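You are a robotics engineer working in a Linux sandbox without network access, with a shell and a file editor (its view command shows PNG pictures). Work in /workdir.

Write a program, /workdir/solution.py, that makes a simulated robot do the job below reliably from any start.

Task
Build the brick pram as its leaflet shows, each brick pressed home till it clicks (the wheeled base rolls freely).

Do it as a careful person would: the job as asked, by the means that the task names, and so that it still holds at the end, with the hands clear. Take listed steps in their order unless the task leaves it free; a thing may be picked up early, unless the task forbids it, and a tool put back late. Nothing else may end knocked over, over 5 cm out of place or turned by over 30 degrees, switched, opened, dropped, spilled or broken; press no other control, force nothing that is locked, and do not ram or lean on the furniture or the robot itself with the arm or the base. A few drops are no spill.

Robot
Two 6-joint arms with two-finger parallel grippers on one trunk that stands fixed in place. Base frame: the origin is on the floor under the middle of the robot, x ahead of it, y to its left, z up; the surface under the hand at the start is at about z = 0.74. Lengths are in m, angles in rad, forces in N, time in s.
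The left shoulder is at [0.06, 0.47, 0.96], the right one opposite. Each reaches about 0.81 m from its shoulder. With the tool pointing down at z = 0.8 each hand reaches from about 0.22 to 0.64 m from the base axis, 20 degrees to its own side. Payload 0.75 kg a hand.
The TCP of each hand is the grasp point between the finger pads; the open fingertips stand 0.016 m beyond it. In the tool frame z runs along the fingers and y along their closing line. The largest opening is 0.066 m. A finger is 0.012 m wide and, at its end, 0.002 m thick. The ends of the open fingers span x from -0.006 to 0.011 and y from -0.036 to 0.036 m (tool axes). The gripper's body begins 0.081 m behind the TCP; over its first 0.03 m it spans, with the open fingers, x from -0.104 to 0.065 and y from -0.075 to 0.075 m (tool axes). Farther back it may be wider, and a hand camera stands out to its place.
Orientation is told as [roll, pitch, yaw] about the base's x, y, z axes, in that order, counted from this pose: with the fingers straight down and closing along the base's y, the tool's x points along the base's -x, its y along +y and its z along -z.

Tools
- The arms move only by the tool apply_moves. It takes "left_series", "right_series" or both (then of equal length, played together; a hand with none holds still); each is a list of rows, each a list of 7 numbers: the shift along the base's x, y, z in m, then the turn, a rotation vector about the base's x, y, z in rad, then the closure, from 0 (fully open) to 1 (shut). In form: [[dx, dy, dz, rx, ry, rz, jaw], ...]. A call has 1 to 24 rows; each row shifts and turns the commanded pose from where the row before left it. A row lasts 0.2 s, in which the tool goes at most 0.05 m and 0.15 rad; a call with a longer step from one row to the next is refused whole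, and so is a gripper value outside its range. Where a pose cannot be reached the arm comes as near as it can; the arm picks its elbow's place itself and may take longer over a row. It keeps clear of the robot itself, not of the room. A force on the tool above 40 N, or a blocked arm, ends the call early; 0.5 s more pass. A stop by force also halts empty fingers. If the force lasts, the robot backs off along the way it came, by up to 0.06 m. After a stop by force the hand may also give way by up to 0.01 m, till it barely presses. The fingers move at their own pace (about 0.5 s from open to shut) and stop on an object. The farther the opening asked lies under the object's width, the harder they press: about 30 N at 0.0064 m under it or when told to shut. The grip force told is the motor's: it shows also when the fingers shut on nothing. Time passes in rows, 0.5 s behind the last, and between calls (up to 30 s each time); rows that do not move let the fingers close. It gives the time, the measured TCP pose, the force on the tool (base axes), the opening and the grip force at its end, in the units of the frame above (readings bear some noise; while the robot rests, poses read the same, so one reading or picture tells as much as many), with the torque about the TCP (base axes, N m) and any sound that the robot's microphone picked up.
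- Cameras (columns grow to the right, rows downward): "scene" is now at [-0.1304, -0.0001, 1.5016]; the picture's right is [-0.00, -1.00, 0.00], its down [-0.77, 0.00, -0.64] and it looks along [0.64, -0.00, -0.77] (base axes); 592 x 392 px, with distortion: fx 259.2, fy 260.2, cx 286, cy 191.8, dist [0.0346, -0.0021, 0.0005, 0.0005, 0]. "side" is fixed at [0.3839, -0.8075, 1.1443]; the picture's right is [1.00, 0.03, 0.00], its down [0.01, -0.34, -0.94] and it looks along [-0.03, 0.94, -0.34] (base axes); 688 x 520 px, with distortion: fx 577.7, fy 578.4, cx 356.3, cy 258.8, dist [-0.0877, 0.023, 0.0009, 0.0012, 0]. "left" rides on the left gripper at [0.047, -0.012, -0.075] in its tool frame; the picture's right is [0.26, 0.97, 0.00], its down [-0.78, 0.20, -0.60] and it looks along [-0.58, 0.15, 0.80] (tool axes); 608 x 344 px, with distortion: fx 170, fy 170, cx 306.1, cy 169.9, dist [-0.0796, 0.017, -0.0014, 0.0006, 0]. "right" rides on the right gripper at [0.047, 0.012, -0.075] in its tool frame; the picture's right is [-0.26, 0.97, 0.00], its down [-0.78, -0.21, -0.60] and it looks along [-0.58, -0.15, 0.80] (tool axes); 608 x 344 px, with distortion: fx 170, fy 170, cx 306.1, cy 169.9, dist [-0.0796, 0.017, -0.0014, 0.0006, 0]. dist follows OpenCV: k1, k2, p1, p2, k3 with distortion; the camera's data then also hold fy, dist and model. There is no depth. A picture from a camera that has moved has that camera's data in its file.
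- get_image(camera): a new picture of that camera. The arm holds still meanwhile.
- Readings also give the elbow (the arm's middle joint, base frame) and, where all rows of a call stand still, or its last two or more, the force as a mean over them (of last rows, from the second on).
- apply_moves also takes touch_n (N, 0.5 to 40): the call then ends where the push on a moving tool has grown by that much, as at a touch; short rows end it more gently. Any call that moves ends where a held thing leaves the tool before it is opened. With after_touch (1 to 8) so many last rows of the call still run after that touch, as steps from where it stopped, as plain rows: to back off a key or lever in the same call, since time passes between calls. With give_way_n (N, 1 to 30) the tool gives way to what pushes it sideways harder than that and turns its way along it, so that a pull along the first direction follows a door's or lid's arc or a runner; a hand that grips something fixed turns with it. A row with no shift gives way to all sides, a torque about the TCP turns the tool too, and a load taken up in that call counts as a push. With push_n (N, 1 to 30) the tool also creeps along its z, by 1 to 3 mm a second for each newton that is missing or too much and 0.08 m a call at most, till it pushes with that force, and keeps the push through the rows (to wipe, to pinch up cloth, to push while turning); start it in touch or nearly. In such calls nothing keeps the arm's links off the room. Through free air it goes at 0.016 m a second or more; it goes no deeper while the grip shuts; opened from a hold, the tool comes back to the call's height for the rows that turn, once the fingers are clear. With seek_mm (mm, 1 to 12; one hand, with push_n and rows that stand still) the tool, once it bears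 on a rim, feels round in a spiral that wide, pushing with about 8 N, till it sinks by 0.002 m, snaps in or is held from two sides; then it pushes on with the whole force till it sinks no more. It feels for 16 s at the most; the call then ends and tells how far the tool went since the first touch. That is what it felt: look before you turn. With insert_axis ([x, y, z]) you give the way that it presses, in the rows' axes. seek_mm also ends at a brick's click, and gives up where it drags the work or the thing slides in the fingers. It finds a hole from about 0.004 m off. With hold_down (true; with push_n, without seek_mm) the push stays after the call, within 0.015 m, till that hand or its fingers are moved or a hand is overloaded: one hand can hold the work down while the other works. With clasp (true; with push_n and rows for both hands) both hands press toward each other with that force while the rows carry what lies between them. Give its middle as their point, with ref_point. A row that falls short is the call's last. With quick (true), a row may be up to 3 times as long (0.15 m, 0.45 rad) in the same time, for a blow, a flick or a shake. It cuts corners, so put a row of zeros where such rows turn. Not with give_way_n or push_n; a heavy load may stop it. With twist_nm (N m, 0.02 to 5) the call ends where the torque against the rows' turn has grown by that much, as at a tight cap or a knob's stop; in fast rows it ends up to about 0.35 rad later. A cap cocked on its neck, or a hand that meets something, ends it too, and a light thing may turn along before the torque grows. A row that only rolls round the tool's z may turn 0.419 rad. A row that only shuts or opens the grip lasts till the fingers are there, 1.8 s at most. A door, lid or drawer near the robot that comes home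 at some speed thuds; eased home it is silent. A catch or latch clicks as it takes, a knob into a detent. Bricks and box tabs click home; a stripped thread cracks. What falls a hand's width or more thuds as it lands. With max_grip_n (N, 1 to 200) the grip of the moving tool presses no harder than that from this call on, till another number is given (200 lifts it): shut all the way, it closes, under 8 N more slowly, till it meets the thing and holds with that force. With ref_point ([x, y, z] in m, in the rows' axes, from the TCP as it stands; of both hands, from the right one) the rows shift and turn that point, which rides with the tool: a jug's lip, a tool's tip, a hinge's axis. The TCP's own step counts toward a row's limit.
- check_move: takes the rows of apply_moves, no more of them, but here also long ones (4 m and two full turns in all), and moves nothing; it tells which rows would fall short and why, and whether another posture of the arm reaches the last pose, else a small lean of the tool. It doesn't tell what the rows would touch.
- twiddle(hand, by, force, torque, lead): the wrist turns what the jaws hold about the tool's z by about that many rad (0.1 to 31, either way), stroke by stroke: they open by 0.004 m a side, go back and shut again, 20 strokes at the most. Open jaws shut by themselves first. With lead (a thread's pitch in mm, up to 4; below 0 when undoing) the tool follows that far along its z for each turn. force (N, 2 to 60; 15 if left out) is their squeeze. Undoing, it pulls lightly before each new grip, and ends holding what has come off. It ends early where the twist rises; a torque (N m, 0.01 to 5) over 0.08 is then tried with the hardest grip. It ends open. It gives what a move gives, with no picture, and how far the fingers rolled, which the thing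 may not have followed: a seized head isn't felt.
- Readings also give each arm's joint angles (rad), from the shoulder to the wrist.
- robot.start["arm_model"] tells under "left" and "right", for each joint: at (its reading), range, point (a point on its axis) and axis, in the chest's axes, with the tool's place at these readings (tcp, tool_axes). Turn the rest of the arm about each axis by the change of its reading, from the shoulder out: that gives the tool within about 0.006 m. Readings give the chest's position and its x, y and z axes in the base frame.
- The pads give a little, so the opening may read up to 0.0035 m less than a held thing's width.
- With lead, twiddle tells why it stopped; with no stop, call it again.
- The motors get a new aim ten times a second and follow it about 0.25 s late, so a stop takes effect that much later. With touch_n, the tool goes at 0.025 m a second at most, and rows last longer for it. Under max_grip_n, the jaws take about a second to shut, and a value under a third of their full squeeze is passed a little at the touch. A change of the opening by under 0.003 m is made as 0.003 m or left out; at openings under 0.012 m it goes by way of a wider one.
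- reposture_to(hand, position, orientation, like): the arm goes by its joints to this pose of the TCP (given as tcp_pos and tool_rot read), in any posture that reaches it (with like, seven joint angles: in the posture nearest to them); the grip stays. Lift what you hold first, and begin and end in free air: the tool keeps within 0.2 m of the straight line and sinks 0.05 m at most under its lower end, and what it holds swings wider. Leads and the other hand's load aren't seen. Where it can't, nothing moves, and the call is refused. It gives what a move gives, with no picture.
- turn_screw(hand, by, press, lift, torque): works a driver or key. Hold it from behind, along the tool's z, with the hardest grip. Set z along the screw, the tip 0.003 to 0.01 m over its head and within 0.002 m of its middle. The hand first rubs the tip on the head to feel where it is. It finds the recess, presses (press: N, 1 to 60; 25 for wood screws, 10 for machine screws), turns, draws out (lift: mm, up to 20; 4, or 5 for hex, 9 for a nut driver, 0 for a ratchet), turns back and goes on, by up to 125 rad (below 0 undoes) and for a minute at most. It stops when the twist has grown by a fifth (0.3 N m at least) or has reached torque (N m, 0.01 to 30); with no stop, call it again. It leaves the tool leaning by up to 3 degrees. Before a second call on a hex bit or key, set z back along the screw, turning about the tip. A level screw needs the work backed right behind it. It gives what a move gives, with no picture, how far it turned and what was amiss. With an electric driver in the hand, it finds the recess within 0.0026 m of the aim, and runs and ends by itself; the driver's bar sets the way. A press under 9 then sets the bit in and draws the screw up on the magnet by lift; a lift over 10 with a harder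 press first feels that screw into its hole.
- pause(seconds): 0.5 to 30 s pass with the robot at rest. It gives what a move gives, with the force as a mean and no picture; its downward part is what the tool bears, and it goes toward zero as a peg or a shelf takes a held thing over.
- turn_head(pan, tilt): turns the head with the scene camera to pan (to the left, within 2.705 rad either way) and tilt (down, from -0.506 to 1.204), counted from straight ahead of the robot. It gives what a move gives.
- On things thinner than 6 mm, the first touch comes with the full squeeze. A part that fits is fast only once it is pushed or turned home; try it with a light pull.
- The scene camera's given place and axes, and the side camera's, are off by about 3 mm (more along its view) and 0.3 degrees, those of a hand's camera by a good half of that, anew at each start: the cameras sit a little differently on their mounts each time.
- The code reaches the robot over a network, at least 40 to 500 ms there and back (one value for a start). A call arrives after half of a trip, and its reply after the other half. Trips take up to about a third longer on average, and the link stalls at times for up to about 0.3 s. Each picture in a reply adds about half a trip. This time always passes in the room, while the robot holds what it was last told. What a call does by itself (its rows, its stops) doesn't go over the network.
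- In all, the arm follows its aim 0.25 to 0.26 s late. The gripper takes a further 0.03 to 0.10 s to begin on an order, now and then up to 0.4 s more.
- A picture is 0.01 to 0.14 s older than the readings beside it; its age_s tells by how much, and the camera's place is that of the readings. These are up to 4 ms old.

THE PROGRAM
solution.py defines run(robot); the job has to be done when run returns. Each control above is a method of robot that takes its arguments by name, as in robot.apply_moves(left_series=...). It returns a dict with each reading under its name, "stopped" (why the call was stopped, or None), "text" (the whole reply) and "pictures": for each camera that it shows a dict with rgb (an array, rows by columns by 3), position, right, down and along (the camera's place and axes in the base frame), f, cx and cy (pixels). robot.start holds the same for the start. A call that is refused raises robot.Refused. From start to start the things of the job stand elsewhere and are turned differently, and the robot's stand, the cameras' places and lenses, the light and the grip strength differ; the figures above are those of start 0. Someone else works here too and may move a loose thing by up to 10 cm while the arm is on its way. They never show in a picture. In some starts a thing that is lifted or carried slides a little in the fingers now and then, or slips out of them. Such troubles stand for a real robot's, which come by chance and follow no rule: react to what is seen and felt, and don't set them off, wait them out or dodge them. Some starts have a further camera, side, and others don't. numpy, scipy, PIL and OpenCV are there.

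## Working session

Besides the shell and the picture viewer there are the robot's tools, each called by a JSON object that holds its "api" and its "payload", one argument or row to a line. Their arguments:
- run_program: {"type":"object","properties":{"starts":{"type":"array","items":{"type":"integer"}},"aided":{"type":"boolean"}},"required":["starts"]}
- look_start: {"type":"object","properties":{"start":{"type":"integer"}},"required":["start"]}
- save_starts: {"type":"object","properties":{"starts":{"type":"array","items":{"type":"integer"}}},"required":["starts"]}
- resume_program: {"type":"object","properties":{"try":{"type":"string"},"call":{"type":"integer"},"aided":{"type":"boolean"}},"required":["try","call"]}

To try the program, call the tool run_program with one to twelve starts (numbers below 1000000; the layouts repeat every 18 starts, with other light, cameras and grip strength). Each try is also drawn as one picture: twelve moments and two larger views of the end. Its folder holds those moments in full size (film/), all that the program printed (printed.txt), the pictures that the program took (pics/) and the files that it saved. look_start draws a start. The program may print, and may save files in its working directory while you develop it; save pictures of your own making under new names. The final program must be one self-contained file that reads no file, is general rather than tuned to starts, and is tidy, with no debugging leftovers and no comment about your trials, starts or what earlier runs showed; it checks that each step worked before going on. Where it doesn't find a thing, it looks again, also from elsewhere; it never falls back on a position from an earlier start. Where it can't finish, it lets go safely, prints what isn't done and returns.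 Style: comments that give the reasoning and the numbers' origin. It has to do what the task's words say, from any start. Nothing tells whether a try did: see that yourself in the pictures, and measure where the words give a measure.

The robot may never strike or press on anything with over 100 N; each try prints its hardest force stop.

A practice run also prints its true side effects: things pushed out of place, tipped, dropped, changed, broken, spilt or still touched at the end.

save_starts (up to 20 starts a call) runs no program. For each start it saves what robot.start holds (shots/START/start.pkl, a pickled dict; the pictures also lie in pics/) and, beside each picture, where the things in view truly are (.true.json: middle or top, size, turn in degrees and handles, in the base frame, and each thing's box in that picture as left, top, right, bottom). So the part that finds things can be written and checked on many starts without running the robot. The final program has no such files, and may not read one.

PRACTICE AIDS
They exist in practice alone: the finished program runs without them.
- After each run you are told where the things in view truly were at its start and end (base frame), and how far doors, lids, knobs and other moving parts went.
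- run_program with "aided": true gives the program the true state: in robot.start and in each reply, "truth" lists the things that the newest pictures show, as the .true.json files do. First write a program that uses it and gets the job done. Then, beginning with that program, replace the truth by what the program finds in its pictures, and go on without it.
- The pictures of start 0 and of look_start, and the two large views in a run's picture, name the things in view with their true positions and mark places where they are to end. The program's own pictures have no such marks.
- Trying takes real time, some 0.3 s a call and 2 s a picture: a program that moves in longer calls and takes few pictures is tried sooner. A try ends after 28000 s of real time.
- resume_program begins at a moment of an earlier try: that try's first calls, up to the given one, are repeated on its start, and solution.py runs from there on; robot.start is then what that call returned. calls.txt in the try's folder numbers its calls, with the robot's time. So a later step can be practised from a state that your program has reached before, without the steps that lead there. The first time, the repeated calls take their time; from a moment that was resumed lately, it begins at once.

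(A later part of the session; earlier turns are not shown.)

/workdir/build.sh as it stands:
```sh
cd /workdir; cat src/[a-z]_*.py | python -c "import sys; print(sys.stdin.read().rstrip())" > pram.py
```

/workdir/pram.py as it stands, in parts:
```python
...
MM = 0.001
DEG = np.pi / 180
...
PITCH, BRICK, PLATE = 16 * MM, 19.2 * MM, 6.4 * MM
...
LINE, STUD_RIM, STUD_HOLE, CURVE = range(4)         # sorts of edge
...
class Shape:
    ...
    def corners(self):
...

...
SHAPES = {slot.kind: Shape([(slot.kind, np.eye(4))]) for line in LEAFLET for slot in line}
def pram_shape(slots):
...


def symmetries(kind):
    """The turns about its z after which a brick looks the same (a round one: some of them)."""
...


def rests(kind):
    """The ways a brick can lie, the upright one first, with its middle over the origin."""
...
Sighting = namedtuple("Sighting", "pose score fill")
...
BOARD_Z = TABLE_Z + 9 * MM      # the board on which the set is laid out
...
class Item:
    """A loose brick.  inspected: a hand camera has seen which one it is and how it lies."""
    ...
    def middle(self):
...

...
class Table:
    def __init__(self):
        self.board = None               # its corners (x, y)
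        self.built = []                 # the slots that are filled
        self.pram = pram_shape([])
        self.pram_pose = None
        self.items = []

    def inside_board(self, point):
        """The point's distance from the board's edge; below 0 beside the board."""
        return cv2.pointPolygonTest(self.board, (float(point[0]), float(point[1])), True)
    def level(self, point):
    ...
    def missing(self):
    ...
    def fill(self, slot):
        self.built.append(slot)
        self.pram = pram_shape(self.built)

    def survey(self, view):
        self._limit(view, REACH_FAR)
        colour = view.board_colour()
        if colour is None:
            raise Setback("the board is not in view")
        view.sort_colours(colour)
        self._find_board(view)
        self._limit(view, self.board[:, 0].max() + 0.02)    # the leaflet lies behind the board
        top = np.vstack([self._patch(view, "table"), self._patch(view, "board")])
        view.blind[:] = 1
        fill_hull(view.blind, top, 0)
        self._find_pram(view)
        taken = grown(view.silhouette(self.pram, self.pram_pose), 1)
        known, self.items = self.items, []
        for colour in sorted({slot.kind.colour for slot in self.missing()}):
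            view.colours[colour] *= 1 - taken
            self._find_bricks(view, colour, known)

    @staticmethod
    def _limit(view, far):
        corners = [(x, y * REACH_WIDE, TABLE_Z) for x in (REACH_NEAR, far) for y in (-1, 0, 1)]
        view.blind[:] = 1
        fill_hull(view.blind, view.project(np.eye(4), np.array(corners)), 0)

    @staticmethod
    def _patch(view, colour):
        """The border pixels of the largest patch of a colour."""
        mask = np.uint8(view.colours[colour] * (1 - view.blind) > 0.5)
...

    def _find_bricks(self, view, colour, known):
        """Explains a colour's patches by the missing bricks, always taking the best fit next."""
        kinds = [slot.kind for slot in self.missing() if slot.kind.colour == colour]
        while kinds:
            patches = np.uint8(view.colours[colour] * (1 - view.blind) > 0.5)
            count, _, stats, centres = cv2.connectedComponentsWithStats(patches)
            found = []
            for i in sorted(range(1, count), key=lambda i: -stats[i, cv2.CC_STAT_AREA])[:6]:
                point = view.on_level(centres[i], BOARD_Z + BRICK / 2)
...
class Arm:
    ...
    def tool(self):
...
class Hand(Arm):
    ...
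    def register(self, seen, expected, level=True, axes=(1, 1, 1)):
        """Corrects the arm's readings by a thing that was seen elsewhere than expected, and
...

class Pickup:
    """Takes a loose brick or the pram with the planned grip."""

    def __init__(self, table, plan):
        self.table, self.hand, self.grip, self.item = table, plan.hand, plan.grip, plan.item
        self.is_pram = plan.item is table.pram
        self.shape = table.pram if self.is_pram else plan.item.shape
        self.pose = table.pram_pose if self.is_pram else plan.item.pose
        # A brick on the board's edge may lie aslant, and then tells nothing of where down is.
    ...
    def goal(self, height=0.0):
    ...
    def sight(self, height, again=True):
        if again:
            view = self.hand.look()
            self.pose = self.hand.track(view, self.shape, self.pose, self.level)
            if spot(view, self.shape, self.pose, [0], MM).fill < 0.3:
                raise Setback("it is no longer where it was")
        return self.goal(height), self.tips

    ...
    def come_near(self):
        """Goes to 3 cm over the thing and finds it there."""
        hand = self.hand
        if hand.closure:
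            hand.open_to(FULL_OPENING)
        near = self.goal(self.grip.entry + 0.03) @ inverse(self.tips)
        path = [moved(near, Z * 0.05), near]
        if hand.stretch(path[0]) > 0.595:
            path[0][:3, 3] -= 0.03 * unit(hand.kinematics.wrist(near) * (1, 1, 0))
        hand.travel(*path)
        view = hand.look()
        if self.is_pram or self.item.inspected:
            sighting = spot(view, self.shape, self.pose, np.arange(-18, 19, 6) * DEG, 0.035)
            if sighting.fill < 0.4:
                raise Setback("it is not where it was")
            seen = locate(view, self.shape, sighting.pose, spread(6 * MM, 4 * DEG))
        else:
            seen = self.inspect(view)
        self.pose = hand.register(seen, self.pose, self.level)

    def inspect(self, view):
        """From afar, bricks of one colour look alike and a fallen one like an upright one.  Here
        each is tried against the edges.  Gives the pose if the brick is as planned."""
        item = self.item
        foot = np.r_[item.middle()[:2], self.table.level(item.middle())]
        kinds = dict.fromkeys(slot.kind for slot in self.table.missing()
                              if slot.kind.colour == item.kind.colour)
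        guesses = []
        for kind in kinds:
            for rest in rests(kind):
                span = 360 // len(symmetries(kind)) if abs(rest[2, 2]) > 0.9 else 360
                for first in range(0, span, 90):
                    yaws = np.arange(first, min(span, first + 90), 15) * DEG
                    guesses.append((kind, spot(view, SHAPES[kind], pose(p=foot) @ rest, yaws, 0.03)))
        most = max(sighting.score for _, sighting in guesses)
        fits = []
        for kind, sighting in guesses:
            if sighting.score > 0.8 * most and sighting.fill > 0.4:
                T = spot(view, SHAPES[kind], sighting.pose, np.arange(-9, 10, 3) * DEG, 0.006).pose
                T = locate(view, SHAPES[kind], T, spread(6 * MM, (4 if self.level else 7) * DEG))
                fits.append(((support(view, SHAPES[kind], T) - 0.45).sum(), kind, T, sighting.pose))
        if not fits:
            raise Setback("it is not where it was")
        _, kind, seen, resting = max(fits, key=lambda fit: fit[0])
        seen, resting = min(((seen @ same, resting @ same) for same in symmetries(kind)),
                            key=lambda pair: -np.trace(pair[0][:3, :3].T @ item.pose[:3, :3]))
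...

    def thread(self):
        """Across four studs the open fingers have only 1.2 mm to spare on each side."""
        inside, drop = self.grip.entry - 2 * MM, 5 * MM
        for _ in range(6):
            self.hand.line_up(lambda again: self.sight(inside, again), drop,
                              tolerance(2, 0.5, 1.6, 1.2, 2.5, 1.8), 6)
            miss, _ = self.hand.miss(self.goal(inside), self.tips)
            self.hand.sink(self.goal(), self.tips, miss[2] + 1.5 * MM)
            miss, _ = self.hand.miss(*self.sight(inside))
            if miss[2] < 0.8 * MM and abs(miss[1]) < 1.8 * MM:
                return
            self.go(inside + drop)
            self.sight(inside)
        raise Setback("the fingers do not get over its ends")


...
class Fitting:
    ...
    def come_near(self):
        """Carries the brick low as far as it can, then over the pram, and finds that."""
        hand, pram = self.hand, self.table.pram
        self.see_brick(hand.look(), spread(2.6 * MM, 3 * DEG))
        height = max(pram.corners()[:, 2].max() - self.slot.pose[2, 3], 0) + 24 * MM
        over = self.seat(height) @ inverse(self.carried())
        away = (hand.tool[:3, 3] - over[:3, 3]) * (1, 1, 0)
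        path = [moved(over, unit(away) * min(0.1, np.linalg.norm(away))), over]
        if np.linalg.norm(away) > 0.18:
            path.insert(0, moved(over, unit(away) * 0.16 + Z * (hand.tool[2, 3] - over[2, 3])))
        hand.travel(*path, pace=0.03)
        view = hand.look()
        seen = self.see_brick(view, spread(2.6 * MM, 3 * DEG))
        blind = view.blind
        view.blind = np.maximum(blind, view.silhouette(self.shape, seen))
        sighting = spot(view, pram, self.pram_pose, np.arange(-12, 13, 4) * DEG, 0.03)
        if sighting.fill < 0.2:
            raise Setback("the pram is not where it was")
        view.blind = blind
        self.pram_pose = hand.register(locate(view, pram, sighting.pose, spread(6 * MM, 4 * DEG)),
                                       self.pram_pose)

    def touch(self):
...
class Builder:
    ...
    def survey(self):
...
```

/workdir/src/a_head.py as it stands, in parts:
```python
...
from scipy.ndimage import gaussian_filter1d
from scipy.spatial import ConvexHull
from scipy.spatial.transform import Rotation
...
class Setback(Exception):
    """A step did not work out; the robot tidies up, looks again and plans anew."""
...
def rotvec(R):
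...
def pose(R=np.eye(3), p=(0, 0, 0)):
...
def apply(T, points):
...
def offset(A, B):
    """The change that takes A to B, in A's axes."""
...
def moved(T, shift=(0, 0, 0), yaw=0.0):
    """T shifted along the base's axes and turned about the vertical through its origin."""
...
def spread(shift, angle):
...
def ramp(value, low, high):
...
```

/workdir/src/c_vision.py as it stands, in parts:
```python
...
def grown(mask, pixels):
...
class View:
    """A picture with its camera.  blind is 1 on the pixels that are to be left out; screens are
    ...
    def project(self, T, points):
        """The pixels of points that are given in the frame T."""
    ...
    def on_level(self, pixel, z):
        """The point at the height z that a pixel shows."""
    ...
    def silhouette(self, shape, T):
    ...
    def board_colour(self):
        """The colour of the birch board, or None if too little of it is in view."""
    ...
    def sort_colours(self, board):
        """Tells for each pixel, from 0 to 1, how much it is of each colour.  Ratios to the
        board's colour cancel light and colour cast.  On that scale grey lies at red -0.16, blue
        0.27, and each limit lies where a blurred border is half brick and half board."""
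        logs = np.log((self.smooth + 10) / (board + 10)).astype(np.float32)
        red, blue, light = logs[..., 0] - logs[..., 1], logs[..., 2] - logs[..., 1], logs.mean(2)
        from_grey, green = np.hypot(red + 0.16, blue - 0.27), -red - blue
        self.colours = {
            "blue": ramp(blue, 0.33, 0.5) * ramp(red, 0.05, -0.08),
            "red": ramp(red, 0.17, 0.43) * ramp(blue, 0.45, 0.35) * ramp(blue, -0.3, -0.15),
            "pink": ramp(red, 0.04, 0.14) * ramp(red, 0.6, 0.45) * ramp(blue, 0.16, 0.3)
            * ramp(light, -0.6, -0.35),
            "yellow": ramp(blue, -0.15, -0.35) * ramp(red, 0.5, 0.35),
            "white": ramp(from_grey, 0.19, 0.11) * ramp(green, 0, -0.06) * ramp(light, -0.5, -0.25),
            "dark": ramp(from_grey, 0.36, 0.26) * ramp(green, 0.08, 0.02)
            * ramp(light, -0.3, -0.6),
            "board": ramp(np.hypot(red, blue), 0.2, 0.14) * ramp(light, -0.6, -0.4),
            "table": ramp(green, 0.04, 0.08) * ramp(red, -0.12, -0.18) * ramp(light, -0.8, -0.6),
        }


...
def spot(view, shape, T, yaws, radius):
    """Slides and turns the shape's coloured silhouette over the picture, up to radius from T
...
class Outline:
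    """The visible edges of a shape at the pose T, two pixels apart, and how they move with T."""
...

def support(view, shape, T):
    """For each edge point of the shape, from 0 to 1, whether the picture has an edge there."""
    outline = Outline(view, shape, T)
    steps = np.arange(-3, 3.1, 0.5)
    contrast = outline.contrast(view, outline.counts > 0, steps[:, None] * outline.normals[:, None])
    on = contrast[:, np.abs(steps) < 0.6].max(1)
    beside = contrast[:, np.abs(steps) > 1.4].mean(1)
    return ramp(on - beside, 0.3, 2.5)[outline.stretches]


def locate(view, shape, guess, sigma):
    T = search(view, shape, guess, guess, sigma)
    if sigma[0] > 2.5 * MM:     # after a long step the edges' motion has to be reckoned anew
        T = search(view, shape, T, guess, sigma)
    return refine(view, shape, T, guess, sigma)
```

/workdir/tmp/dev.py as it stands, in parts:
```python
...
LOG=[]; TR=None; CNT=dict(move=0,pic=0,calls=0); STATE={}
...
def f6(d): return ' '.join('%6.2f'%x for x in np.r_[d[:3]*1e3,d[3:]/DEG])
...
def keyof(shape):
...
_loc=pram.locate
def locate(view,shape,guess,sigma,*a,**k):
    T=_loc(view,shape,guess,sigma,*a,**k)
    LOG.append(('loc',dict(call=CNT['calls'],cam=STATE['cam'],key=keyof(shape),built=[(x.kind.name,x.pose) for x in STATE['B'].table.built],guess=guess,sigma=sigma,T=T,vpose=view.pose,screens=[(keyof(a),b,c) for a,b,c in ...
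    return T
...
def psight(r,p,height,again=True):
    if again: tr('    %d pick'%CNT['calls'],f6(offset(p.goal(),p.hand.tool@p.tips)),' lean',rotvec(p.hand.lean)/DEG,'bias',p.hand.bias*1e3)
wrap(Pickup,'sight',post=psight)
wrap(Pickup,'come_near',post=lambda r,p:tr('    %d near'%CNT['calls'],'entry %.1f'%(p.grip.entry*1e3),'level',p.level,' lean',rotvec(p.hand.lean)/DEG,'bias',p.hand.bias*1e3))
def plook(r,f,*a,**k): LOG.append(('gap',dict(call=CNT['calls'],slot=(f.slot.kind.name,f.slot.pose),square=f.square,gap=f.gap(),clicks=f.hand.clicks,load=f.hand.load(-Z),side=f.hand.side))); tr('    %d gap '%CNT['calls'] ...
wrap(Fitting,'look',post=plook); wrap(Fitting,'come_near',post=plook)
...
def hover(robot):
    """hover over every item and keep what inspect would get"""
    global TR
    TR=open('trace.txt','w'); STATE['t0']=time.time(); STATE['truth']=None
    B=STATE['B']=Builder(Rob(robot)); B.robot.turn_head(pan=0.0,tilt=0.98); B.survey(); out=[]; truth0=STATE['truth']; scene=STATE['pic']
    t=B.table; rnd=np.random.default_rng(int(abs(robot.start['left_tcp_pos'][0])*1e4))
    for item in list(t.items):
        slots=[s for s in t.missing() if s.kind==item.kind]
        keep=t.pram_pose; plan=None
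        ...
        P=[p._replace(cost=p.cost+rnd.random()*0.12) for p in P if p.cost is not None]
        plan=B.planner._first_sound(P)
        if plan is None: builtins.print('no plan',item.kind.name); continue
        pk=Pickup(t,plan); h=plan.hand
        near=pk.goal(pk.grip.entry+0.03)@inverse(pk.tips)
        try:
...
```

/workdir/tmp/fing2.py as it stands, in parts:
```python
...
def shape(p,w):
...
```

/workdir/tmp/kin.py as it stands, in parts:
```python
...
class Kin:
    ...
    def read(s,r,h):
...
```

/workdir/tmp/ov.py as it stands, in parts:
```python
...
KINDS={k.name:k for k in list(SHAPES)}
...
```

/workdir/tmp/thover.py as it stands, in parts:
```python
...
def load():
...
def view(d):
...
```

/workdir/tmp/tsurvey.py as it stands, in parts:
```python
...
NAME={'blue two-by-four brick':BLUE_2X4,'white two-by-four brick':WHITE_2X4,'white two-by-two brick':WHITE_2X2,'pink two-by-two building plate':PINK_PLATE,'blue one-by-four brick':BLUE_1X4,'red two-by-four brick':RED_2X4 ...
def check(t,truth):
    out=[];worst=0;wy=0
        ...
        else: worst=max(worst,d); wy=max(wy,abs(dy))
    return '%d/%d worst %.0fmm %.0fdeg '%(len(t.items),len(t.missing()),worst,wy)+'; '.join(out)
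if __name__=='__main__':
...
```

```bash
cd /workdir; cat > tmp/ed.py <<'EOF'
def sub(f,a,b,cnt=1):
    f=f if '/' in f else [x for x in __import__('glob').glob('/workdir/src/%s_*'%f)][0]
    s=open(f).read(); assert a in s,(f,a[:60]); open(f,'w').write(s.replace(a,b,cnt))
def between(f,a,b,new):
    f=f if '/' in f else [x for x in __import__('glob').glob('/workdir/src/%s_*'%f)][0]
    s=open(f).read(); i=s.index(a); j=s.index(b,i+1) if b else len(s); open(f,'w').write(s[:i]+new+s[j:])
EOF
python - <<'EOF'
import sys; sys.path.insert(0,'tmp')
from ed import *
between('c','def support(','def locate(','''def support(view, shape, T):
    """For each point on the shape's sides and stud holes, from 0 to 1, whether the picture has
    an edge there.  On a true edge the contrast is about three times that beside it."""
    outline = Outline(view, shape, T)
    steps = np.arange(-3, 3.1, 0.5)
    contrast = outline.contrast(view, outline.counts > 0, steps[:, None] * outline.normals[:, None])
    on = contrast[:, np.abs(steps) < 0.6].max(1)
    beside = contrast[:, np.abs(steps) > 1.4].mean(1)
    clear = np.array([2.1, 2.1, 2.6, 1.7])[outline.stretch_sorts.astype(int)]
    found = ramp(on / (beside + 1) / clear, 0.55, 1)
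    return found[outline.stretches[outline.sorts != STUD_RIM]]


''')
between('h','    def inspect(self','    def thread(','''    def inspect(self, view):
        """Looks whether the brick is what and where the survey took it to be.  Gives its pose."""
        item = self.item
        kinds = [slot.kind for slot in self.table.missing() if slot.kind.colour == item.kind.colour]
        kind, seen, resting = identify(view, item, kinds, self.table.level(item.middle()),
                                       (4 if self.level else 7) * DEG)
        seen, resting = min(((seen @ same, resting @ same) for same in symmetries(kind)),
                            key=lambda pair: -np.trace(pair[0][:3, :3].T @ item.pose[:3, :3]))
        as_planned = kind == item.kind and np.linalg.norm(offset(item.pose, seen)[3:]) < 30 * DEG
        found = Item(kind, resting, inspected=True)
        found.pose = moved(resting, (item.middle() - found.middle()) * (1, 1, 0))
        self.table.items[self.table.items.index(item)] = self.item = found
        if not as_planned:
            raise Setback(f"from close by it is a {kind.name} that lies otherwise")
        self.pose = found.pose
        return seen

''')
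sub('h','class Pickup:','''def identify(view, item, kinds, level, slant):
    """From afar, bricks of one colour look alike and a fallen one like an upright one.  From
    close by, the colour suggests what lies there and the edges decide, as gloss can wash a
    colour out.  Gives the kind, its pose as seen and the level pose that it was sought from."""
    foot, guesses = pose(p=(*item.middle()[:2], level)), []
    for kind in dict.fromkeys(kinds):
        for rest in rests(kind):
            span = 360 // len(symmetries(kind)) if abs(rest[2, 2]) > 0.9 else 360
            for first in range(0, span, 90):
                yaws = np.arange(first, min(span, first + 90), 15) * DEG
                guesses.append((kind, spot(view, SHAPES[kind], foot @ rest, yaws, 0.03)))
    least = max(0.6 * max(sighting.score for _, sighting in guesses), 20)
    guesses = [(kind, spot(view, SHAPES[kind], sighting.pose, np.arange(-9, 10, 3) * DEG, 0.006).pose)
               for kind, sighting in guesses if sighting.score > least] + [(item.kind, item.pose)]
    fits = []
    for kind, guess in guesses:
        seen = locate(view, SHAPES[kind], guess, spread(6 * MM, slant))
        found, colour = support(view, SHAPES[kind], seen), spot(view, SHAPES[kind], seen, [0], MM)
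        if found.mean() > 0.6 and colour.fill > -0.4:
            fits.append(((found - 0.6).sum() + 0.02 * colour.score, kind, seen, guess))
    if not fits:
        raise Setback("it is not where it was")
    return max(fits, key=lambda fit: fit[0])[1:]


class Pickup:''')
EOF
sh build.sh; cat > tmp/th3.py <<'EOF'
import sys; sys.path.insert(0,'/workdir/tmp')
from thover import *
np.set_printoptions(precision=1,suppress=True,linewidth=200)
def one(d):
    v=view(d); item=Item(KINDS[d['kind']],d['pose']); t=Table(); t.board=d['board']
    try: k,T,g=identify(v,item,[s.kind for s in t.missing() if s.kind.colour==item.kind.colour],t.level(item.middle()),(4 if d['level'] else 7)*DEG)
    except Setback as e: return str(e)
    return k.name,T,support(v,SHAPES[k],T).mean(),spot(v,SHAPES[k],T,[0],MM).fill
if __name__=='__main__':
    from multiprocessing import Pool
    D=load()
    with Pool(2) as p: R=p.map(one,D)
    S=[]
    for d,r in zip(D,R):
        tk=NAME[d['true']['name']]
        if isinstance(r,str): print(d['id'],d['kind'],'d%.0f'%(d['dist']*1e3),r); continue
        k,T,s,f=r; e=(apply(T,Z*tk.height/2)-d['true']['centre'])*1e3; tilt=np.degrees(np.arccos(T[2,2])); S.append((s,f))
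        if k!=tk.name or abs(tilt-d['true']['tilt'])>7 or np.abs(e).max()>11 or s<0.85: print(d['id'],d['kind'],'true',tk.name,'got',k,e,'tilt %.0f/%d sup %.2f fill %.2f'%(tilt,d['true']['tilt'],s,f))
    print(np.percentile(S,[0,5,50],axis=0).round(2).tolist())
EOF
OMP_NUM_THREADS=1 python tmp/th3.py
```

```text
1.3 blue 1x4 true blue 1x4 got blue 1x4 [-2.8  1.5 -1.1] tilt 8/0 sup 0.88 fill 0.96
1.11 yellow round true yellow round got yellow round [ 4.5 -1.9 -0.5] tilt 1/0 sup 0.80 fill 0.95
1.12 yellow round true yellow round got yellow round [2.3 1.7 1.1] tilt 179/0 sup 0.99 fill 0.96
11.3 blue 1x4 true blue 1x4 got blue 1x4 [ 0.2  2.4 -1.4] tilt 2/0 sup 0.84 fill 0.86
11.11 yellow round true yellow round got yellow round [-1.4 -3.2 -0.4] tilt 1/0 sup 0.65 fill 0.39
16.10 yellow 1x4 true yellow 1x4 got yellow 1x4 [4.1 5.2 0.7] tilt 2/0 sup 0.68 fill 0.69
16.11 yellow round true yellow round got yellow round [1.4 3.1 0.8] tilt 1/0 sup 0.80 fill 0.84
16.12 yellow round true yellow round got yellow round [1.4 2.  0.1] tilt 178/0 sup 0.99 fill 0.97
3.12 yellow round true yellow round got yellow round [ 0.1 -3.4 -4.4] tilt 2/0 sup 0.80 fill 0.94
7.4 black 1x4 plate true black 1x4 plate got black 1x4 plate [3.7 2.8 1.6] tilt 180/0 sup 1.00 fill 0.94
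7.5 pink 2x2 plate true pink 2x2 plate got pink 2x2 plate [ 0.7 16.6 -2.4] tilt 3/0 sup 1.00 fill 0.92
7.8 red slope true red slope got red slope [-0.3 -9.6 -3.7] tilt 2/0 sup 0.83 fill 0.96
[[0.65, -0.09], [0.8, 0.68], [0.99, 0.95]]
```

```bash
cd /workdir; python - <<'EOF'
import sys; sys.path.insert(0,'tmp')
from ed import *
sub('h','''            fits.append(((found - 0.6).sum() + 0.02 * colour.score, kind, seen, guess))
''','''            likely = 1 if guess[2, 2] > 0.9 else 0.4       # few bricks have fallen over
            fits.append((likely * (found - 0.6).sum() + 0.02 * colour.score, kind, seen, guess))
''')
sub('h','''            if spot(view, self.shape, self.pose, [0], MM).fill < 0.3:''','''            if support(view, self.shape, self.pose).mean() < 0.4:''')
sub('h','''            sighting = spot(view, self.shape, self.pose, np.arange(-18, 19, 6) * DEG, 0.035)
            if sighting.fill < 0.4:
                raise Setback("it is not where it was")
            seen = locate(view, self.shape, sighting.pose, spread(6 * MM, 4 * DEG))
''','''            seen = find_again(view, self.shape, self.pose)
''')
sub('h','''        sighting = spot(view, pram, self.pram_pose, np.arange(-12, 13, 4) * DEG, 0.03)
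        if sighting.fill < 0.2:
            raise Setback("the pram is not where it was")
        view.blind = blind
        self.pram_pose = hand.register(locate(view, pram, sighting.pose, spread(6 * MM, 4 * DEG)),
                                       self.pram_pose)
''','''        self.pram_pose = hand.register(find_again(view, pram, self.pram_pose), self.pram_pose)
''')
sub('h','''        blind = view.blind
        view.blind = np.maximum(blind, view.silhouette(self.shape, seen))
''','''        view.blind = np.maximum(view.blind, view.silhouette(self.shape, seen))
''')
sub('h','def identify(','''def find_again(view, shape, T):
    """The pose of a known thing that should be within a few centimetres of T."""
    sighting = spot(view, shape, T, np.arange(-15, 16, 5) * DEG, 0.035)
    fits = [locate(view, shape, guess, spread(6 * MM, 4 * DEG)) for guess in (sighting.pose, T)]
    seen = max(fits, key=lambda fit: (support(view, shape, fit) - 0.3).sum())
    if support(view, shape, seen).mean() < 0.4:
        raise Setback("it is not where it was")
    return seen


def identify(''')
sub('tmp/dev.py',"    LOG.append(('loc',dict(","    STATE['sup_'+('pram' if keyof(shape)=='pram' else 'brick')]=sup=support(view,shape,T).mean() if shape.patches else 0\n    LOG.append(('loc',dict(sup=sup,")
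sub('tmp/dev.py',"' tip',rotvec(f.pram_pose[:3,:3])[:2]/DEG)","' tip %.1f %.1f'%tuple(rotvec(f.pram_pose[:3,:3])[:2]/DEG),'sup %.2f %.2f'%(STATE['sup_brick'],STATE['sup_pram']))")
sub('tmp/dev.py',"""f6(offset(p.goal(),p.hand.tool@p.tips)),' lean',rotvec(p.hand.lean)/DEG,'bias',p.hand.bias*1e3)""","""f6(offset(p.goal(),p.hand.tool@p.tips)),' lean %.1f %.1f'%tuple(rotvec(p.hand.lean)[:2]/DEG),'sup %.2f'%STATE['sup_pram' if p.is_pram else 'sup_brick'])""")
EOF
sh build.sh; OMP_NUM_THREADS=1 python tmp/th3.py; grep -h survey runs/020_*/trace.txt
```

```text
1.3 blue 1x4 true blue 1x4 got blue 1x4 [-2.8  1.5 -1.1] tilt 8/0 sup 0.88 fill 0.96
1.11 yellow round true yellow round got yellow round [ 4.5 -1.9 -0.5] tilt 1/0 sup 0.80 fill 0.95
11.3 blue 1x4 true blue 1x4 got blue 1x4 [ 0.2  2.4 -1.4] tilt 2/0 sup 0.84 fill 0.86
11.11 yellow round true yellow round got yellow round [-1.4 -3.2 -0.4] tilt 1/0 sup 0.65 fill 0.39
16.10 yellow 1x4 true yellow 1x4 got yellow 1x4 [4.1 5.2 0.7] tilt 2/0 sup 0.68 fill 0.69
16.11 yellow round true yellow round got yellow round [1.4 3.1 0.8] tilt 1/0 sup 0.80 fill 0.84
3.12 yellow round true yellow round got yellow round [ 0.1 -3.4 -4.4] tilt 2/0 sup 0.80 fill 0.94
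7.5 pink 2x2 plate true pink 2x2 plate got pink 2x2 plate [ 0.7 16.6 -2.4] tilt 3/0 sup 1.00 fill 0.92
7.8 red slope true red slope got red slope [-0.3 -9.6 -3.7] tilt 2/0 sup 0.83 fill 0.96
[[0.65, -0.09], [0.8, 0.68], [0.98, 0.95]]
  survey 6 14/14 worst 8mm 5deg pram -12 -3 1deg; yellow 1x4->black 1x4 plate d144 y-4; white 2x2->white 2x2 d6 y26
  survey 6 13/14 worst 12mm 4deg pram 3 -5 0deg
  survey 6 13/14 worst 10mm 13deg pram -7 7 4deg; blue 2x4->blue 1x4 d8 y-3; white 2x2->white 2x2 d7 y20
  survey 6 14/14 worst 11mm 9deg pram -9 -8 0deg; black 1x4 plate->black 1x4 plate d118 y5; pink 2x2 plate->pink 2x2 plate d11 y16
  survey 6 14/14 worst 10mm 14deg pram 1 -2 0deg; blue 1x4->black 1x4 plate d158 y-1
  survey 6 13/14 worst 9mm 6deg pram -5 6 -2deg
```

```bash
cd /workdir; cat > tmp/vs.py <<'EOF'
import sys; sys.path.insert(0,'/workdir/tmp')
from thover import *
from tsurvey import check
ims=[]
for f in sorted(glob.glob('runs/020*/hover.pkl')):
    sc,out=pickle.load(open(f,'rb')); v=View(sc); t=Table(); t.survey(v); print(f[5:16],check(t,out[0]['truth0']))
    b=[x for x in out[0]['truth0'] if 'black' in x['name']][0]; c=v.project(np.eye(4),np.array(b['centre'])).astype(int)
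    v2=View(sc); Table._limit(v2,0.74); bc=v2.board_colour(); v2.sort_colours(bc)
    px=v.smooth[c[1],c[0]]; lg=np.log((px+10)/(bc+10)); print('   ',px.round(),bc.round(),'red %.2f blue %.2f light %.2f'%(lg[0]-lg[1],lg[2]-lg[1],lg.mean()))
    M=np.float32([[1,0,35-c[0]],[0,1,25-c[1]]])
    a=cv2.warpAffine(v.image[...,::-1],M,(70,50)); b=cv2.warpAffine(v2.colours['dark']*255*(1-0.5*v.blind)+v.blind*40,M,(70,50))
    ims.append(cv2.resize(np.vstack([a,np.dstack([b]*3)]).astype(np.uint8),None,fx=4,fy=4,interpolation=0))
cv2.imwrite('tmp/a.png',np.hstack(ims))
EOF
rm -f tmp/a.png; python tmp/vs.py
```

```text
020_start1/ 14/14 worst 8mm 5deg pram -12 -3 1deg; yellow 1x4->black 1x4 plate d144 y-4; white 2x2->white 2x2 d6 y26
    [77. 61. 40.] [201. 166. 121.] red 0.02 blue -0.04 light -0.92
020_start11 13/14 worst 12mm 4deg pram 3 -5 0deg
    [52. 44. 37.] [238. 196. 141.] red -0.04 blue 0.17 light -1.30
020_start14 13/14 worst 10mm 13deg pram -7 7 4deg; blue 2x4->blue 1x4 d8 y-3; white 2x2->white 2x2 d7 y20
    [115. 100.  79.] [266. 217. 155.] red -0.06 blue 0.11 light -0.71
020_start16 14/14 worst 11mm 9deg pram -9 -8 0deg; black 1x4 plate->black 1x4 plate d118 y5; pink 2x2 plate->pink 2x2 plate d11 y16
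    [77. 67. 50.] [206. 175. 126.] red -0.03 blue 0.07 light -0.86
020_start3/ 14/14 worst 10mm 14deg pram 1 -2 0deg; blue 1x4->black 1x4 plate d158 y-1
    [51. 44. 38.] [212. 178. 130.] red -0.05 blue 0.18 light -1.20
020_start7/ 13/14 worst 9mm 6deg pram -5 6 -2deg
    [69. 61. 54.] [223. 184. 133.] red -0.07 blue 0.20 light -0.96
```

View /workdir/tmp/a.png

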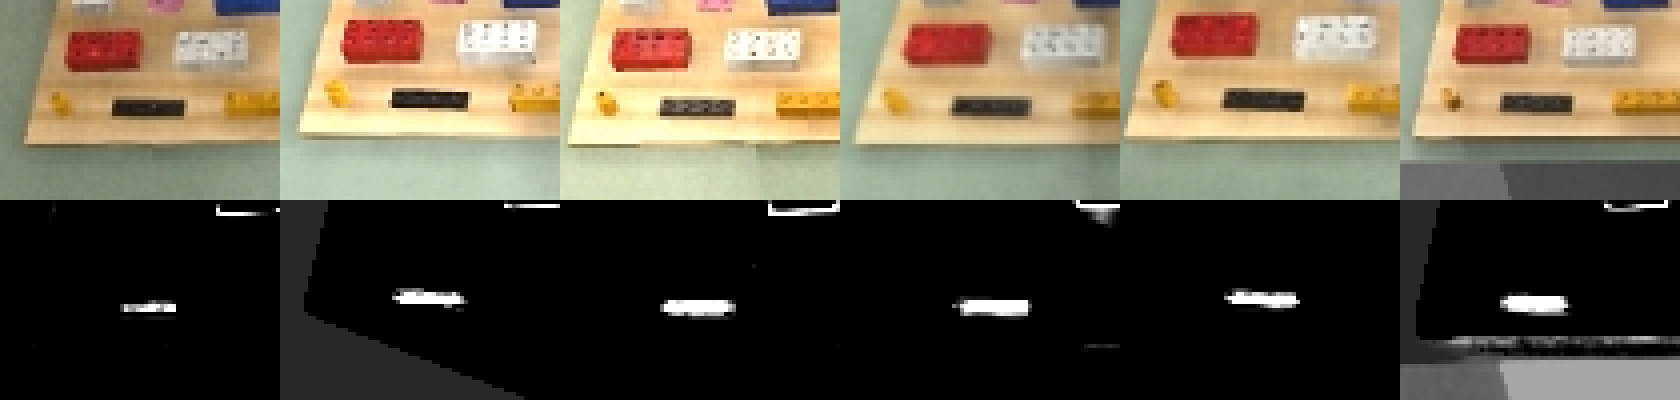

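```bash
cd /workdir; python - <<'EOF'
import sys; sys.path.insert(0,'tmp')
from ed import *
sub('c','''            "dark": ramp(from_grey, 0.36, 0.26) * ramp(green, 0.08, 0.02)
            * ramp(light, -0.3, -0.6),
''','''            "dark": ramp(-light - from_grey, 0.1, 0.35) * ramp(from_grey, 0.55, 0.42)
            * ramp(green, 0.12, 0.06),
''')
between('d','        taken = grown(view.silhouette(self.pram','    @staticmethod\n    def _limit','''        taken = grown(view.silhouette(self.pram, self.pram_pose), 1)
        for phantom in self.phantoms:
            view.colours[phantom.kind.colour] *= 1 - view.silhouette(phantom.shape, phantom.pose)
        known, self.items = self.items, []
        for colour in ("blue", "red", "pink", "yellow", "white", "dark"):
            if colour == "dark":    # the blurred border of a blue brick is dark grey too
                taken += sum(grown(view.silhouette(item.shape, item.pose), 2)
                             for item in self.items if item.kind.colour == "blue")
            view.colours[colour] *= taken == 0
            self._find_bricks(view, colour, known)

''')
sub('d','''        self.items = []

''','''        self.items = []
        self.phantoms = []              # items that a hand camera did not find

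''')
sub('d','''        self.pram = pram_shape(self.built)
''','''        self.pram = pram_shape(self.built)
        self.phantoms = []
''')
sub('h','''        kind, seen, resting = identify(view, item, kinds, self.table.level(item.middle()),
                                       (4 if self.level else 7) * DEG)
''','''        fit = identify(view, item, kinds, self.table.level(item.middle()),
                       (4 if self.level else 7) * DEG)
        if fit is None:
            self.table.phantoms.append(item)
            raise Setback("it is not where it was")
        kind, seen, resting = fit
''')
sub('h','''    if not fits:
        raise Setback("it is not where it was")
    return max(fits, key=lambda fit: fit[0])[1:]''','''    return max(fits, key=lambda fit: fit[0])[1:] if fits else None''')
sub('i','''                if plan is None:
''','''                if plan is None:
                    self.table.phantoms = []
''')
EOF
sh build.sh; python tmp/vs.py | grep -v '^  '; python tmp/tsurvey.py | cut -d']' -f3-; OMP_NUM_THREADS=1 python tmp/th3.py | tail -3
```

```text
020_start1/ 14/14 worst 8mm 5deg pram -7 -3 -1deg; white 2x2->white 2x2 d6 y26
020_start11 14/14 worst 12mm 4deg pram 3 -5 0deg
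020_start14 13/14 worst 10mm 13deg pram -7 3 -2deg; blue 2x4->blue 1x4 d8 y-3; white 2x2->white 2x2 d7 y20
020_start16 14/14 worst 11mm 9deg pram -9 -8 2deg; pink 2x2 plate->pink 2x2 plate d11 y16
020_start3/ 14/14 worst 10mm 14deg pram 1 -2 0deg
020_start7/ 13/14 worst 9mm 6deg pram -0 5 0deg
 14/14 worst 7mm 6deg pram -8 2 0deg; blue 1x4->black 1x4 plate d138 y-9
 14/14 worst 9mm 8deg pram -13 -1 -1deg
 14/14 worst 9mm 12deg pram -5 2 -2deg
 14/14 worst 9mm 11deg pram 2 -0 0deg
 14/14 worst 6mm 11deg pram -7 4 0deg
 14/14 worst 11mm 11deg pram 4 -2 -2deg
 14/14 worst 7mm 15deg pram -9 4 -3deg
 12/14 worst 11mm 11deg pram -2 4 0deg
 14/14 worst 10mm 3deg pram -12 2 0deg
 13/14 worst 5mm 13deg pram -4 -3 0deg; blue 2x4->blue 1x4 d3 y6; white 2x4->white 2x4 d5 y17; white 2x2->black 1x4 plate d147 y-7
 14/14 worst 8mm 7deg pram -3 2 0deg
 13/14 worst 11mm 6deg pram -1 -5 0deg
 13/14 worst 10mm 6deg pram -3 6 0deg
 14/14 worst 9mm 5deg pram -3 -8 0deg
 13/14 worst 8mm 8deg pram -5 3 0deg; blue 2x4->blue 1x4 d6 y-3; white 2x2->white 2x2 d7 y23
 14/14 worst 11mm 8deg pram 2 -2 0deg
 13/14 worst 9mm 13deg pram -8 -5 0deg; blue 2x4->blue 1x4 d6 y0; blue 1x4->black 1x4 plate d191 y-1
 13/14 worst 13mm 7deg pram 7 6 1deg
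7.5 pink 2x2 plate true pink 2x2 plate got pink 2x2 plate [ 0.7 16.6 -2.4] tilt 3/0 sup 1.00 fill 0.92
7.8 red slope true red slope got red slope [-0.3 -9.6 -3.7] tilt 2/0 sup 0.83 fill 0.96
[[0.65, -0.09], [0.8, 0.68], [0.98, 0.95]]
```

```bash
cd /workdir; python - <<'EOF'
import sys; sys.path.insert(0,'tmp')
from ed import *
sub('tmp/tsurvey.py',"    return '%d/%d worst","""    if len(t.items)<len(t.missing()):
        for x in truth:
            if x['name'] in NAME and (not b or np.linalg.norm(np.array(x['centre'][:2])-b['centre'][:2])>0.055) and min([9]+[np.linalg.norm(it.middle()[:2]-x['centre'][:2]) for it in t.items])>0.02: out.append('MISSED %s %s'%(NAME[x['name']].name,x['centre']))
    return '%d/%d worst""")
EOF
cat > tmp/vs.py <<'EOF'
import sys; sys.path.insert(0,'/workdir/tmp')
from thover import *
from tsurvey import check
ims=[]
for f in ['runs/020_start7/hover.pkl','runs/020_start14/hover.pkl']:
    sc,out=pickle.load(open(f,'rb')); v=View(sc); t=Table(); t.survey(v); print(f[5:16],check(t,out[0]['truth0']))
    v2=View(sc); Table._limit(v2,0.74); bc=v2.board_colour(); v2.sort_colours(bc)
    S=4; a=cv2.resize(v.image[...,::-1].astype(np.uint8),None,fx=S,fy=S,interpolation=cv2.INTER_CUBIC)
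    for it in t.items: cv2.polylines(a,[cv2.convexHull(((v.project(it.pose,it.shape.corners())+0.5)*S).astype(np.int32))],True,(255,0,255),1)
    b=cv2.resize((np.dstack([v2.colours['blue'],v2.colours['yellow'],v2.colours['red']])*200+v.blind[...,None]*50).astype(np.uint8),None,fx=S,fy=S,interpolation=0)
    ims.append(np.vstack([a[130*S:240*S,220*S:440*S],b[130*S:240*S,220*S:440*S]]))
cv2.imwrite('tmp/a.png',np.hstack(ims))
EOF
rm -f tmp/a.png; python tmp/vs.py
```

```text
020_start7/ 13/14 worst 9mm 6deg pram -0 5 0deg; MISSED yellow round [0.273, 0.27, 0.761]
020_start14 13/14 worst 10mm 13deg pram -7 3 -2deg; blue 2x4->blue 1x4 d8 y-3; white 2x2->white 2x2 d7 y20; MISSED blue 1x4 [0.507, -0.271, 0.761]
```

View /workdir/tmp/a.png

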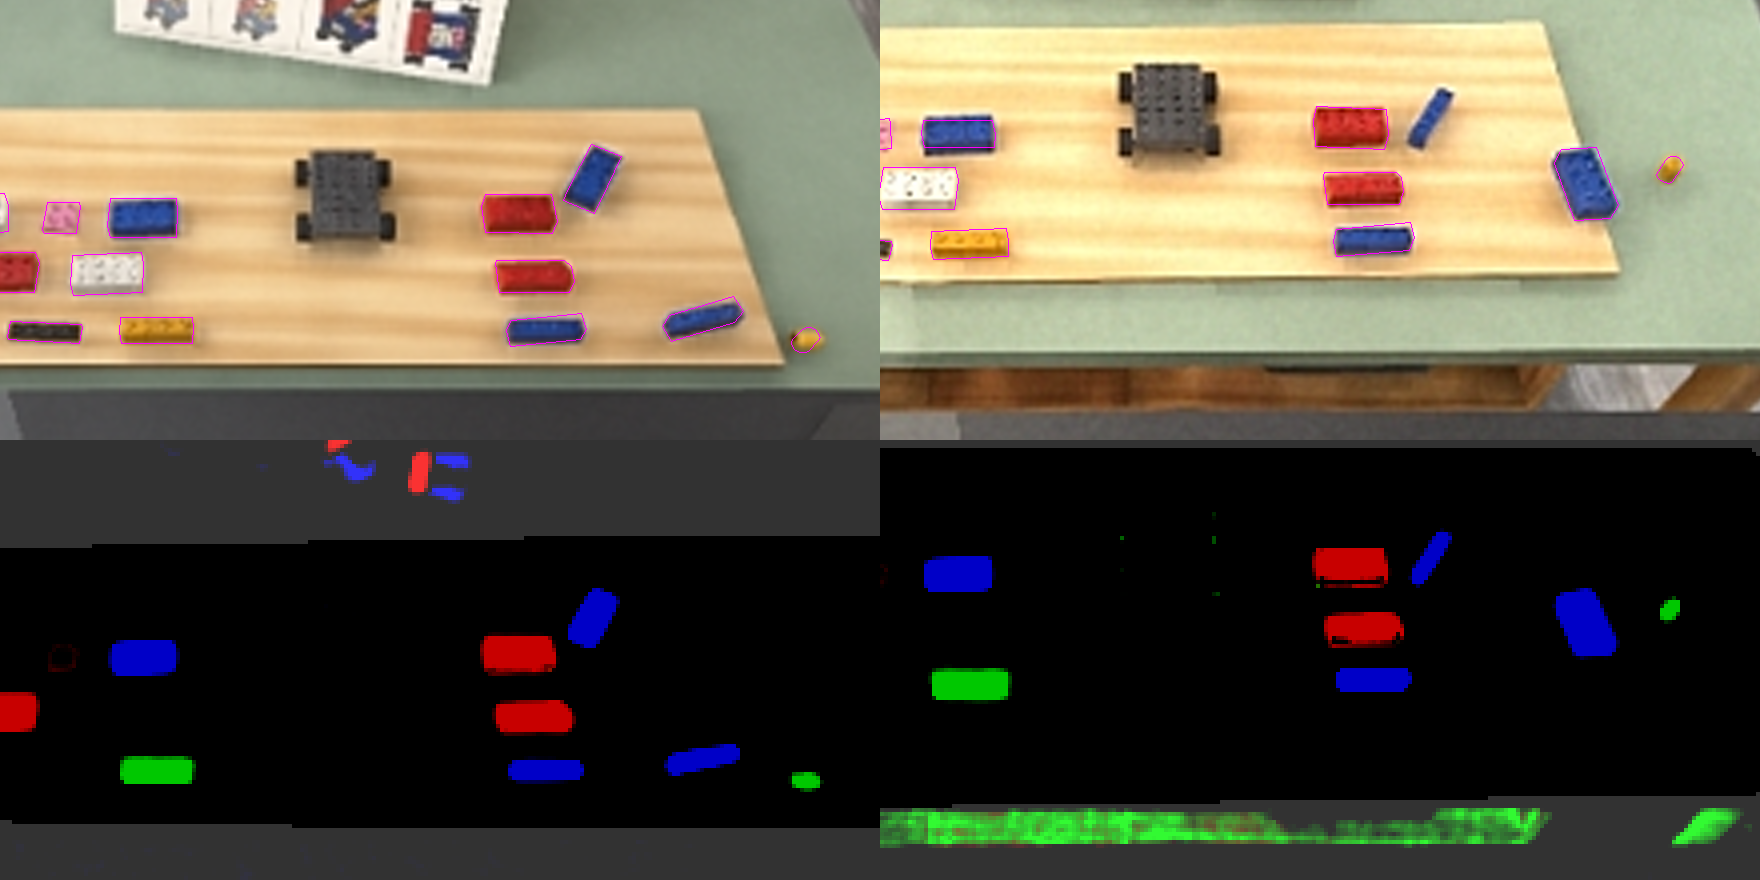

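```bash
cd /workdir; python - <<'EOF'
import sys; sys.path.insert(0,'tmp')
from ed import *
between('d','    def _find_bricks(',None,'''    def _patch_fits(self, view, pixel, kinds):
        """How well each kind of brick explains the patch round a pixel."""
        fits = {}
        for kind in dict.fromkeys(kinds):
            point = view.on_level(pixel, BOARD_Z + BRICK / 2)
            point = view.on_level(pixel, self.level(point) + kind.height / 2)
            sighting = Sighting(pose(p=point - Z * kind.height / 2), 0, 0)
            span = 360 // len(symmetries(kind))
            for yaws, radius in ((range(0, span, 15), 0.02), (range(-9, 10, 3), 0.004)):
                sighting = spot(view, SHAPES[kind], sighting.pose, np.array(yaws) * DEG, radius)
            fits[kind] = sighting
        return fits

    def _find_bricks(self, view, colour, known):
        """Peels a colour's patches off the picture, the largest first, and then deals the
        missing bricks out to them so that they fit best on the whole."""
        kinds = [slot.kind for slot in self.missing() if slot.kind.colour == colour]
        places = []
        for _ in range(len(kinds) + 3 if kinds else 0):
            patches = np.uint8(view.colours[colour] * (1 - view.blind) > 0.4)
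            count, labels, stats, _ = cv2.connectedComponentsWithStats(patches)
            if count < 2:
                break
            patch = labels == 1 + stats[1:, cv2.CC_STAT_AREA].argmax()
            fits = self._patch_fits(view, np.argwhere(patch).mean(0)[::-1], kinds)
            kind = max(fits, key=lambda kind: fits[kind].score)
            covered = grown(view.silhouette(SHAPES[kind], fits[kind].pose), 2)
            if fits[kind].fill > -0.3 and covered[patch].any():
                places.append(fits)
                view.colours[colour] *= 1 - covered
            else:
                view.colours[colour] *= ~patch
        choices = [[Item(kind, fits[kind].pose) for kind in kinds] for fits in places]
        scores = np.array([[fits[kind].score for kind in kinds] for fits in places])
        # What a hand camera saw from close by holds as long as the brick stays in its place.
        for old, i, j in itertools.product(known, range(len(places)), range(len(kinds))):
            if (old.inspected and old.kind == kinds[j]
                    and np.linalg.norm((old.middle() - choices[i][j].middle())[:2]) < 9 * MM):
                choices[i][j], scores[i, j] = old, 1000
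        if places:
            pairs = zip(*linear_sum_assignment(scores, maximize=True))
            self.items += [choices[i][j] for i, j in pairs]


''')
sub('a','from scipy.spatial import','from scipy.optimize import linear_sum_assignment\nfrom scipy.spatial import')
EOF
sh build.sh; cat > tmp/ts2.py <<'EOF'
import sys; sys.path.insert(0,'/workdir/tmp')
from thover import *
from tsurvey import check
for f in sorted(glob.glob('runs/020*/hover.pkl')):
    sc,out=pickle.load(open(f,'rb')); v=View(sc); t=Table(); t0=time.time(); t.survey(v); print(f[5:16],'%.1fs'%(time.time()-t0),check(t,out[0]['truth0']))
EOF
python tmp/ts2.py;  python tmp/tsurvey.py | cut -d']' -f3-
```

```text
020_start1/ 0.6s 14/14 worst 9mm 9deg pram -7 -3 -1deg; white 2x2->white 2x2 d5 y20; yellow 1x4->black 1x4 plate d184 y2
020_start11 0.5s 14/14 worst 12mm 4deg pram 3 -5 0deg
020_start14 0.5s 14/14 worst 10mm 13deg pram -7 3 -2deg; white 2x2->white 2x2 d7 y20
020_start16 0.5s 14/14 worst 11mm 14deg pram -9 -8 2deg; pink 2x2 plate->pink 2x2 plate d10 y16; black 1x4 plate->black 1x4 plate d116 y2
020_start3/ 0.5s 14/14 worst 10mm 14deg pram 1 -2 0deg; yellow 1x4->black 1x4 plate d145 y3
020_start7/ 0.5s 14/14 worst 9mm 6deg pram -0 5 0deg; black 1x4 plate->black 1x4 plate d58 y2
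 14/14 worst 7mm 4deg pram -8 2 0deg; blue 1x4->black 1x4 plate d77 y-2
 14/14 worst 9mm 14deg pram -13 -1 -1deg; pink 2x2 plate->black 1x4 plate d134 y-78
 14/14 worst 9mm 8deg pram -5 2 -2deg; pink 2x2 plate->black 1x4 plate d150 y-2
 14/14 worst 9mm 14deg pram 2 -0 0deg; yellow 1x4->black 1x4 plate d111 y0
 14/14 worst 6mm 10deg pram -7 4 0deg; yellow round->white 2x2 d93 y-1
 14/14 worst 11mm 11deg pram 4 -2 -2deg; red 2x4->black 1x4 plate d207 y1
 14/14 worst 7mm 9deg pram -9 4 -3deg; white 2x2->black 1x4 plate d144 y0
 13/14 worst 11mm 8deg pram -2 4 0deg; MISSED yellow round [0.266, -0.486, 0.748]
 14/14 worst 10mm 6deg pram -12 2 0deg
 14/14 worst 8mm 15deg pram -4 -3 0deg; blue 1x4->black 1x4 plate d151 y-42
 14/14 worst 8mm 7deg pram -3 2 0deg
 14/14 worst 11mm 3deg pram -1 -5 0deg; white 2x2->white 2x2 d11 y-34; white 2x2->black 1x4 plate d135 y71
 14/14 worst 10mm 5deg pram -3 6 0deg; pink 2x2 plate->black 1x4 plate d153 y1
 14/14 worst 9mm 5deg pram -3 -8 0deg
 14/14 worst 11mm 13deg pram -5 3 0deg; white 2x2->white 2x2 d7 y23; blue 1x4->black 1x4 plate d147 y-55
 14/14 worst 10mm 5deg pram 2 -2 0deg; yellow 1x4->black 1x4 plate d127 y-4
 14/14 worst 9mm 10deg pram -8 -5 0deg; yellow 1x4->black 1x4 plate d195 y0
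 14/14 worst 13mm 7deg pram 7 6 1deg
```

```bash
cd /workdir; cat > tmp/vs.py <<'EOF'
import sys; sys.path.insert(0,'/workdir/tmp')
from thover import *
from tsurvey import check
ims=[]
for f in ['runs/020_start%d/hover.pkl'%i for i in (1,3,7,16)]:
    sc,out=pickle.load(open(f,'rb')); v=View(sc); t=Table(); t.survey(v)
    v2=View(sc); Table._limit(v2,0.74); bc=v2.board_colour(); v2.sort_colours(bc)
    S=2; a=cv2.resize(v.image[...,::-1].astype(np.uint8),None,fx=S,fy=S,interpolation=cv2.INTER_CUBIC)
    for it in t.items:
        if it.kind.colour=='dark': cv2.polylines(a,[cv2.convexHull(((v.project(it.pose,it.shape.corners())+0.5)*S).astype(np.int32))],True,(255,0,255),1)
    b=cv2.resize((np.dstack([v2.colours['dark']*(1-v.blind)]*3)*250+v.blind[...,None]*50).astype(np.uint8),None,fx=S,fy=S,interpolation=0)
    ims.append(np.hstack([a[110*S:245*S,100*S:500*S],b[110*S:245*S,100*S:500*S]]))
cv2.imwrite('tmp/a.png',np.vstack(ims))
EOF
rm -f tmp/a.png; python tmp/vs.py
```

```text
(no output)
```

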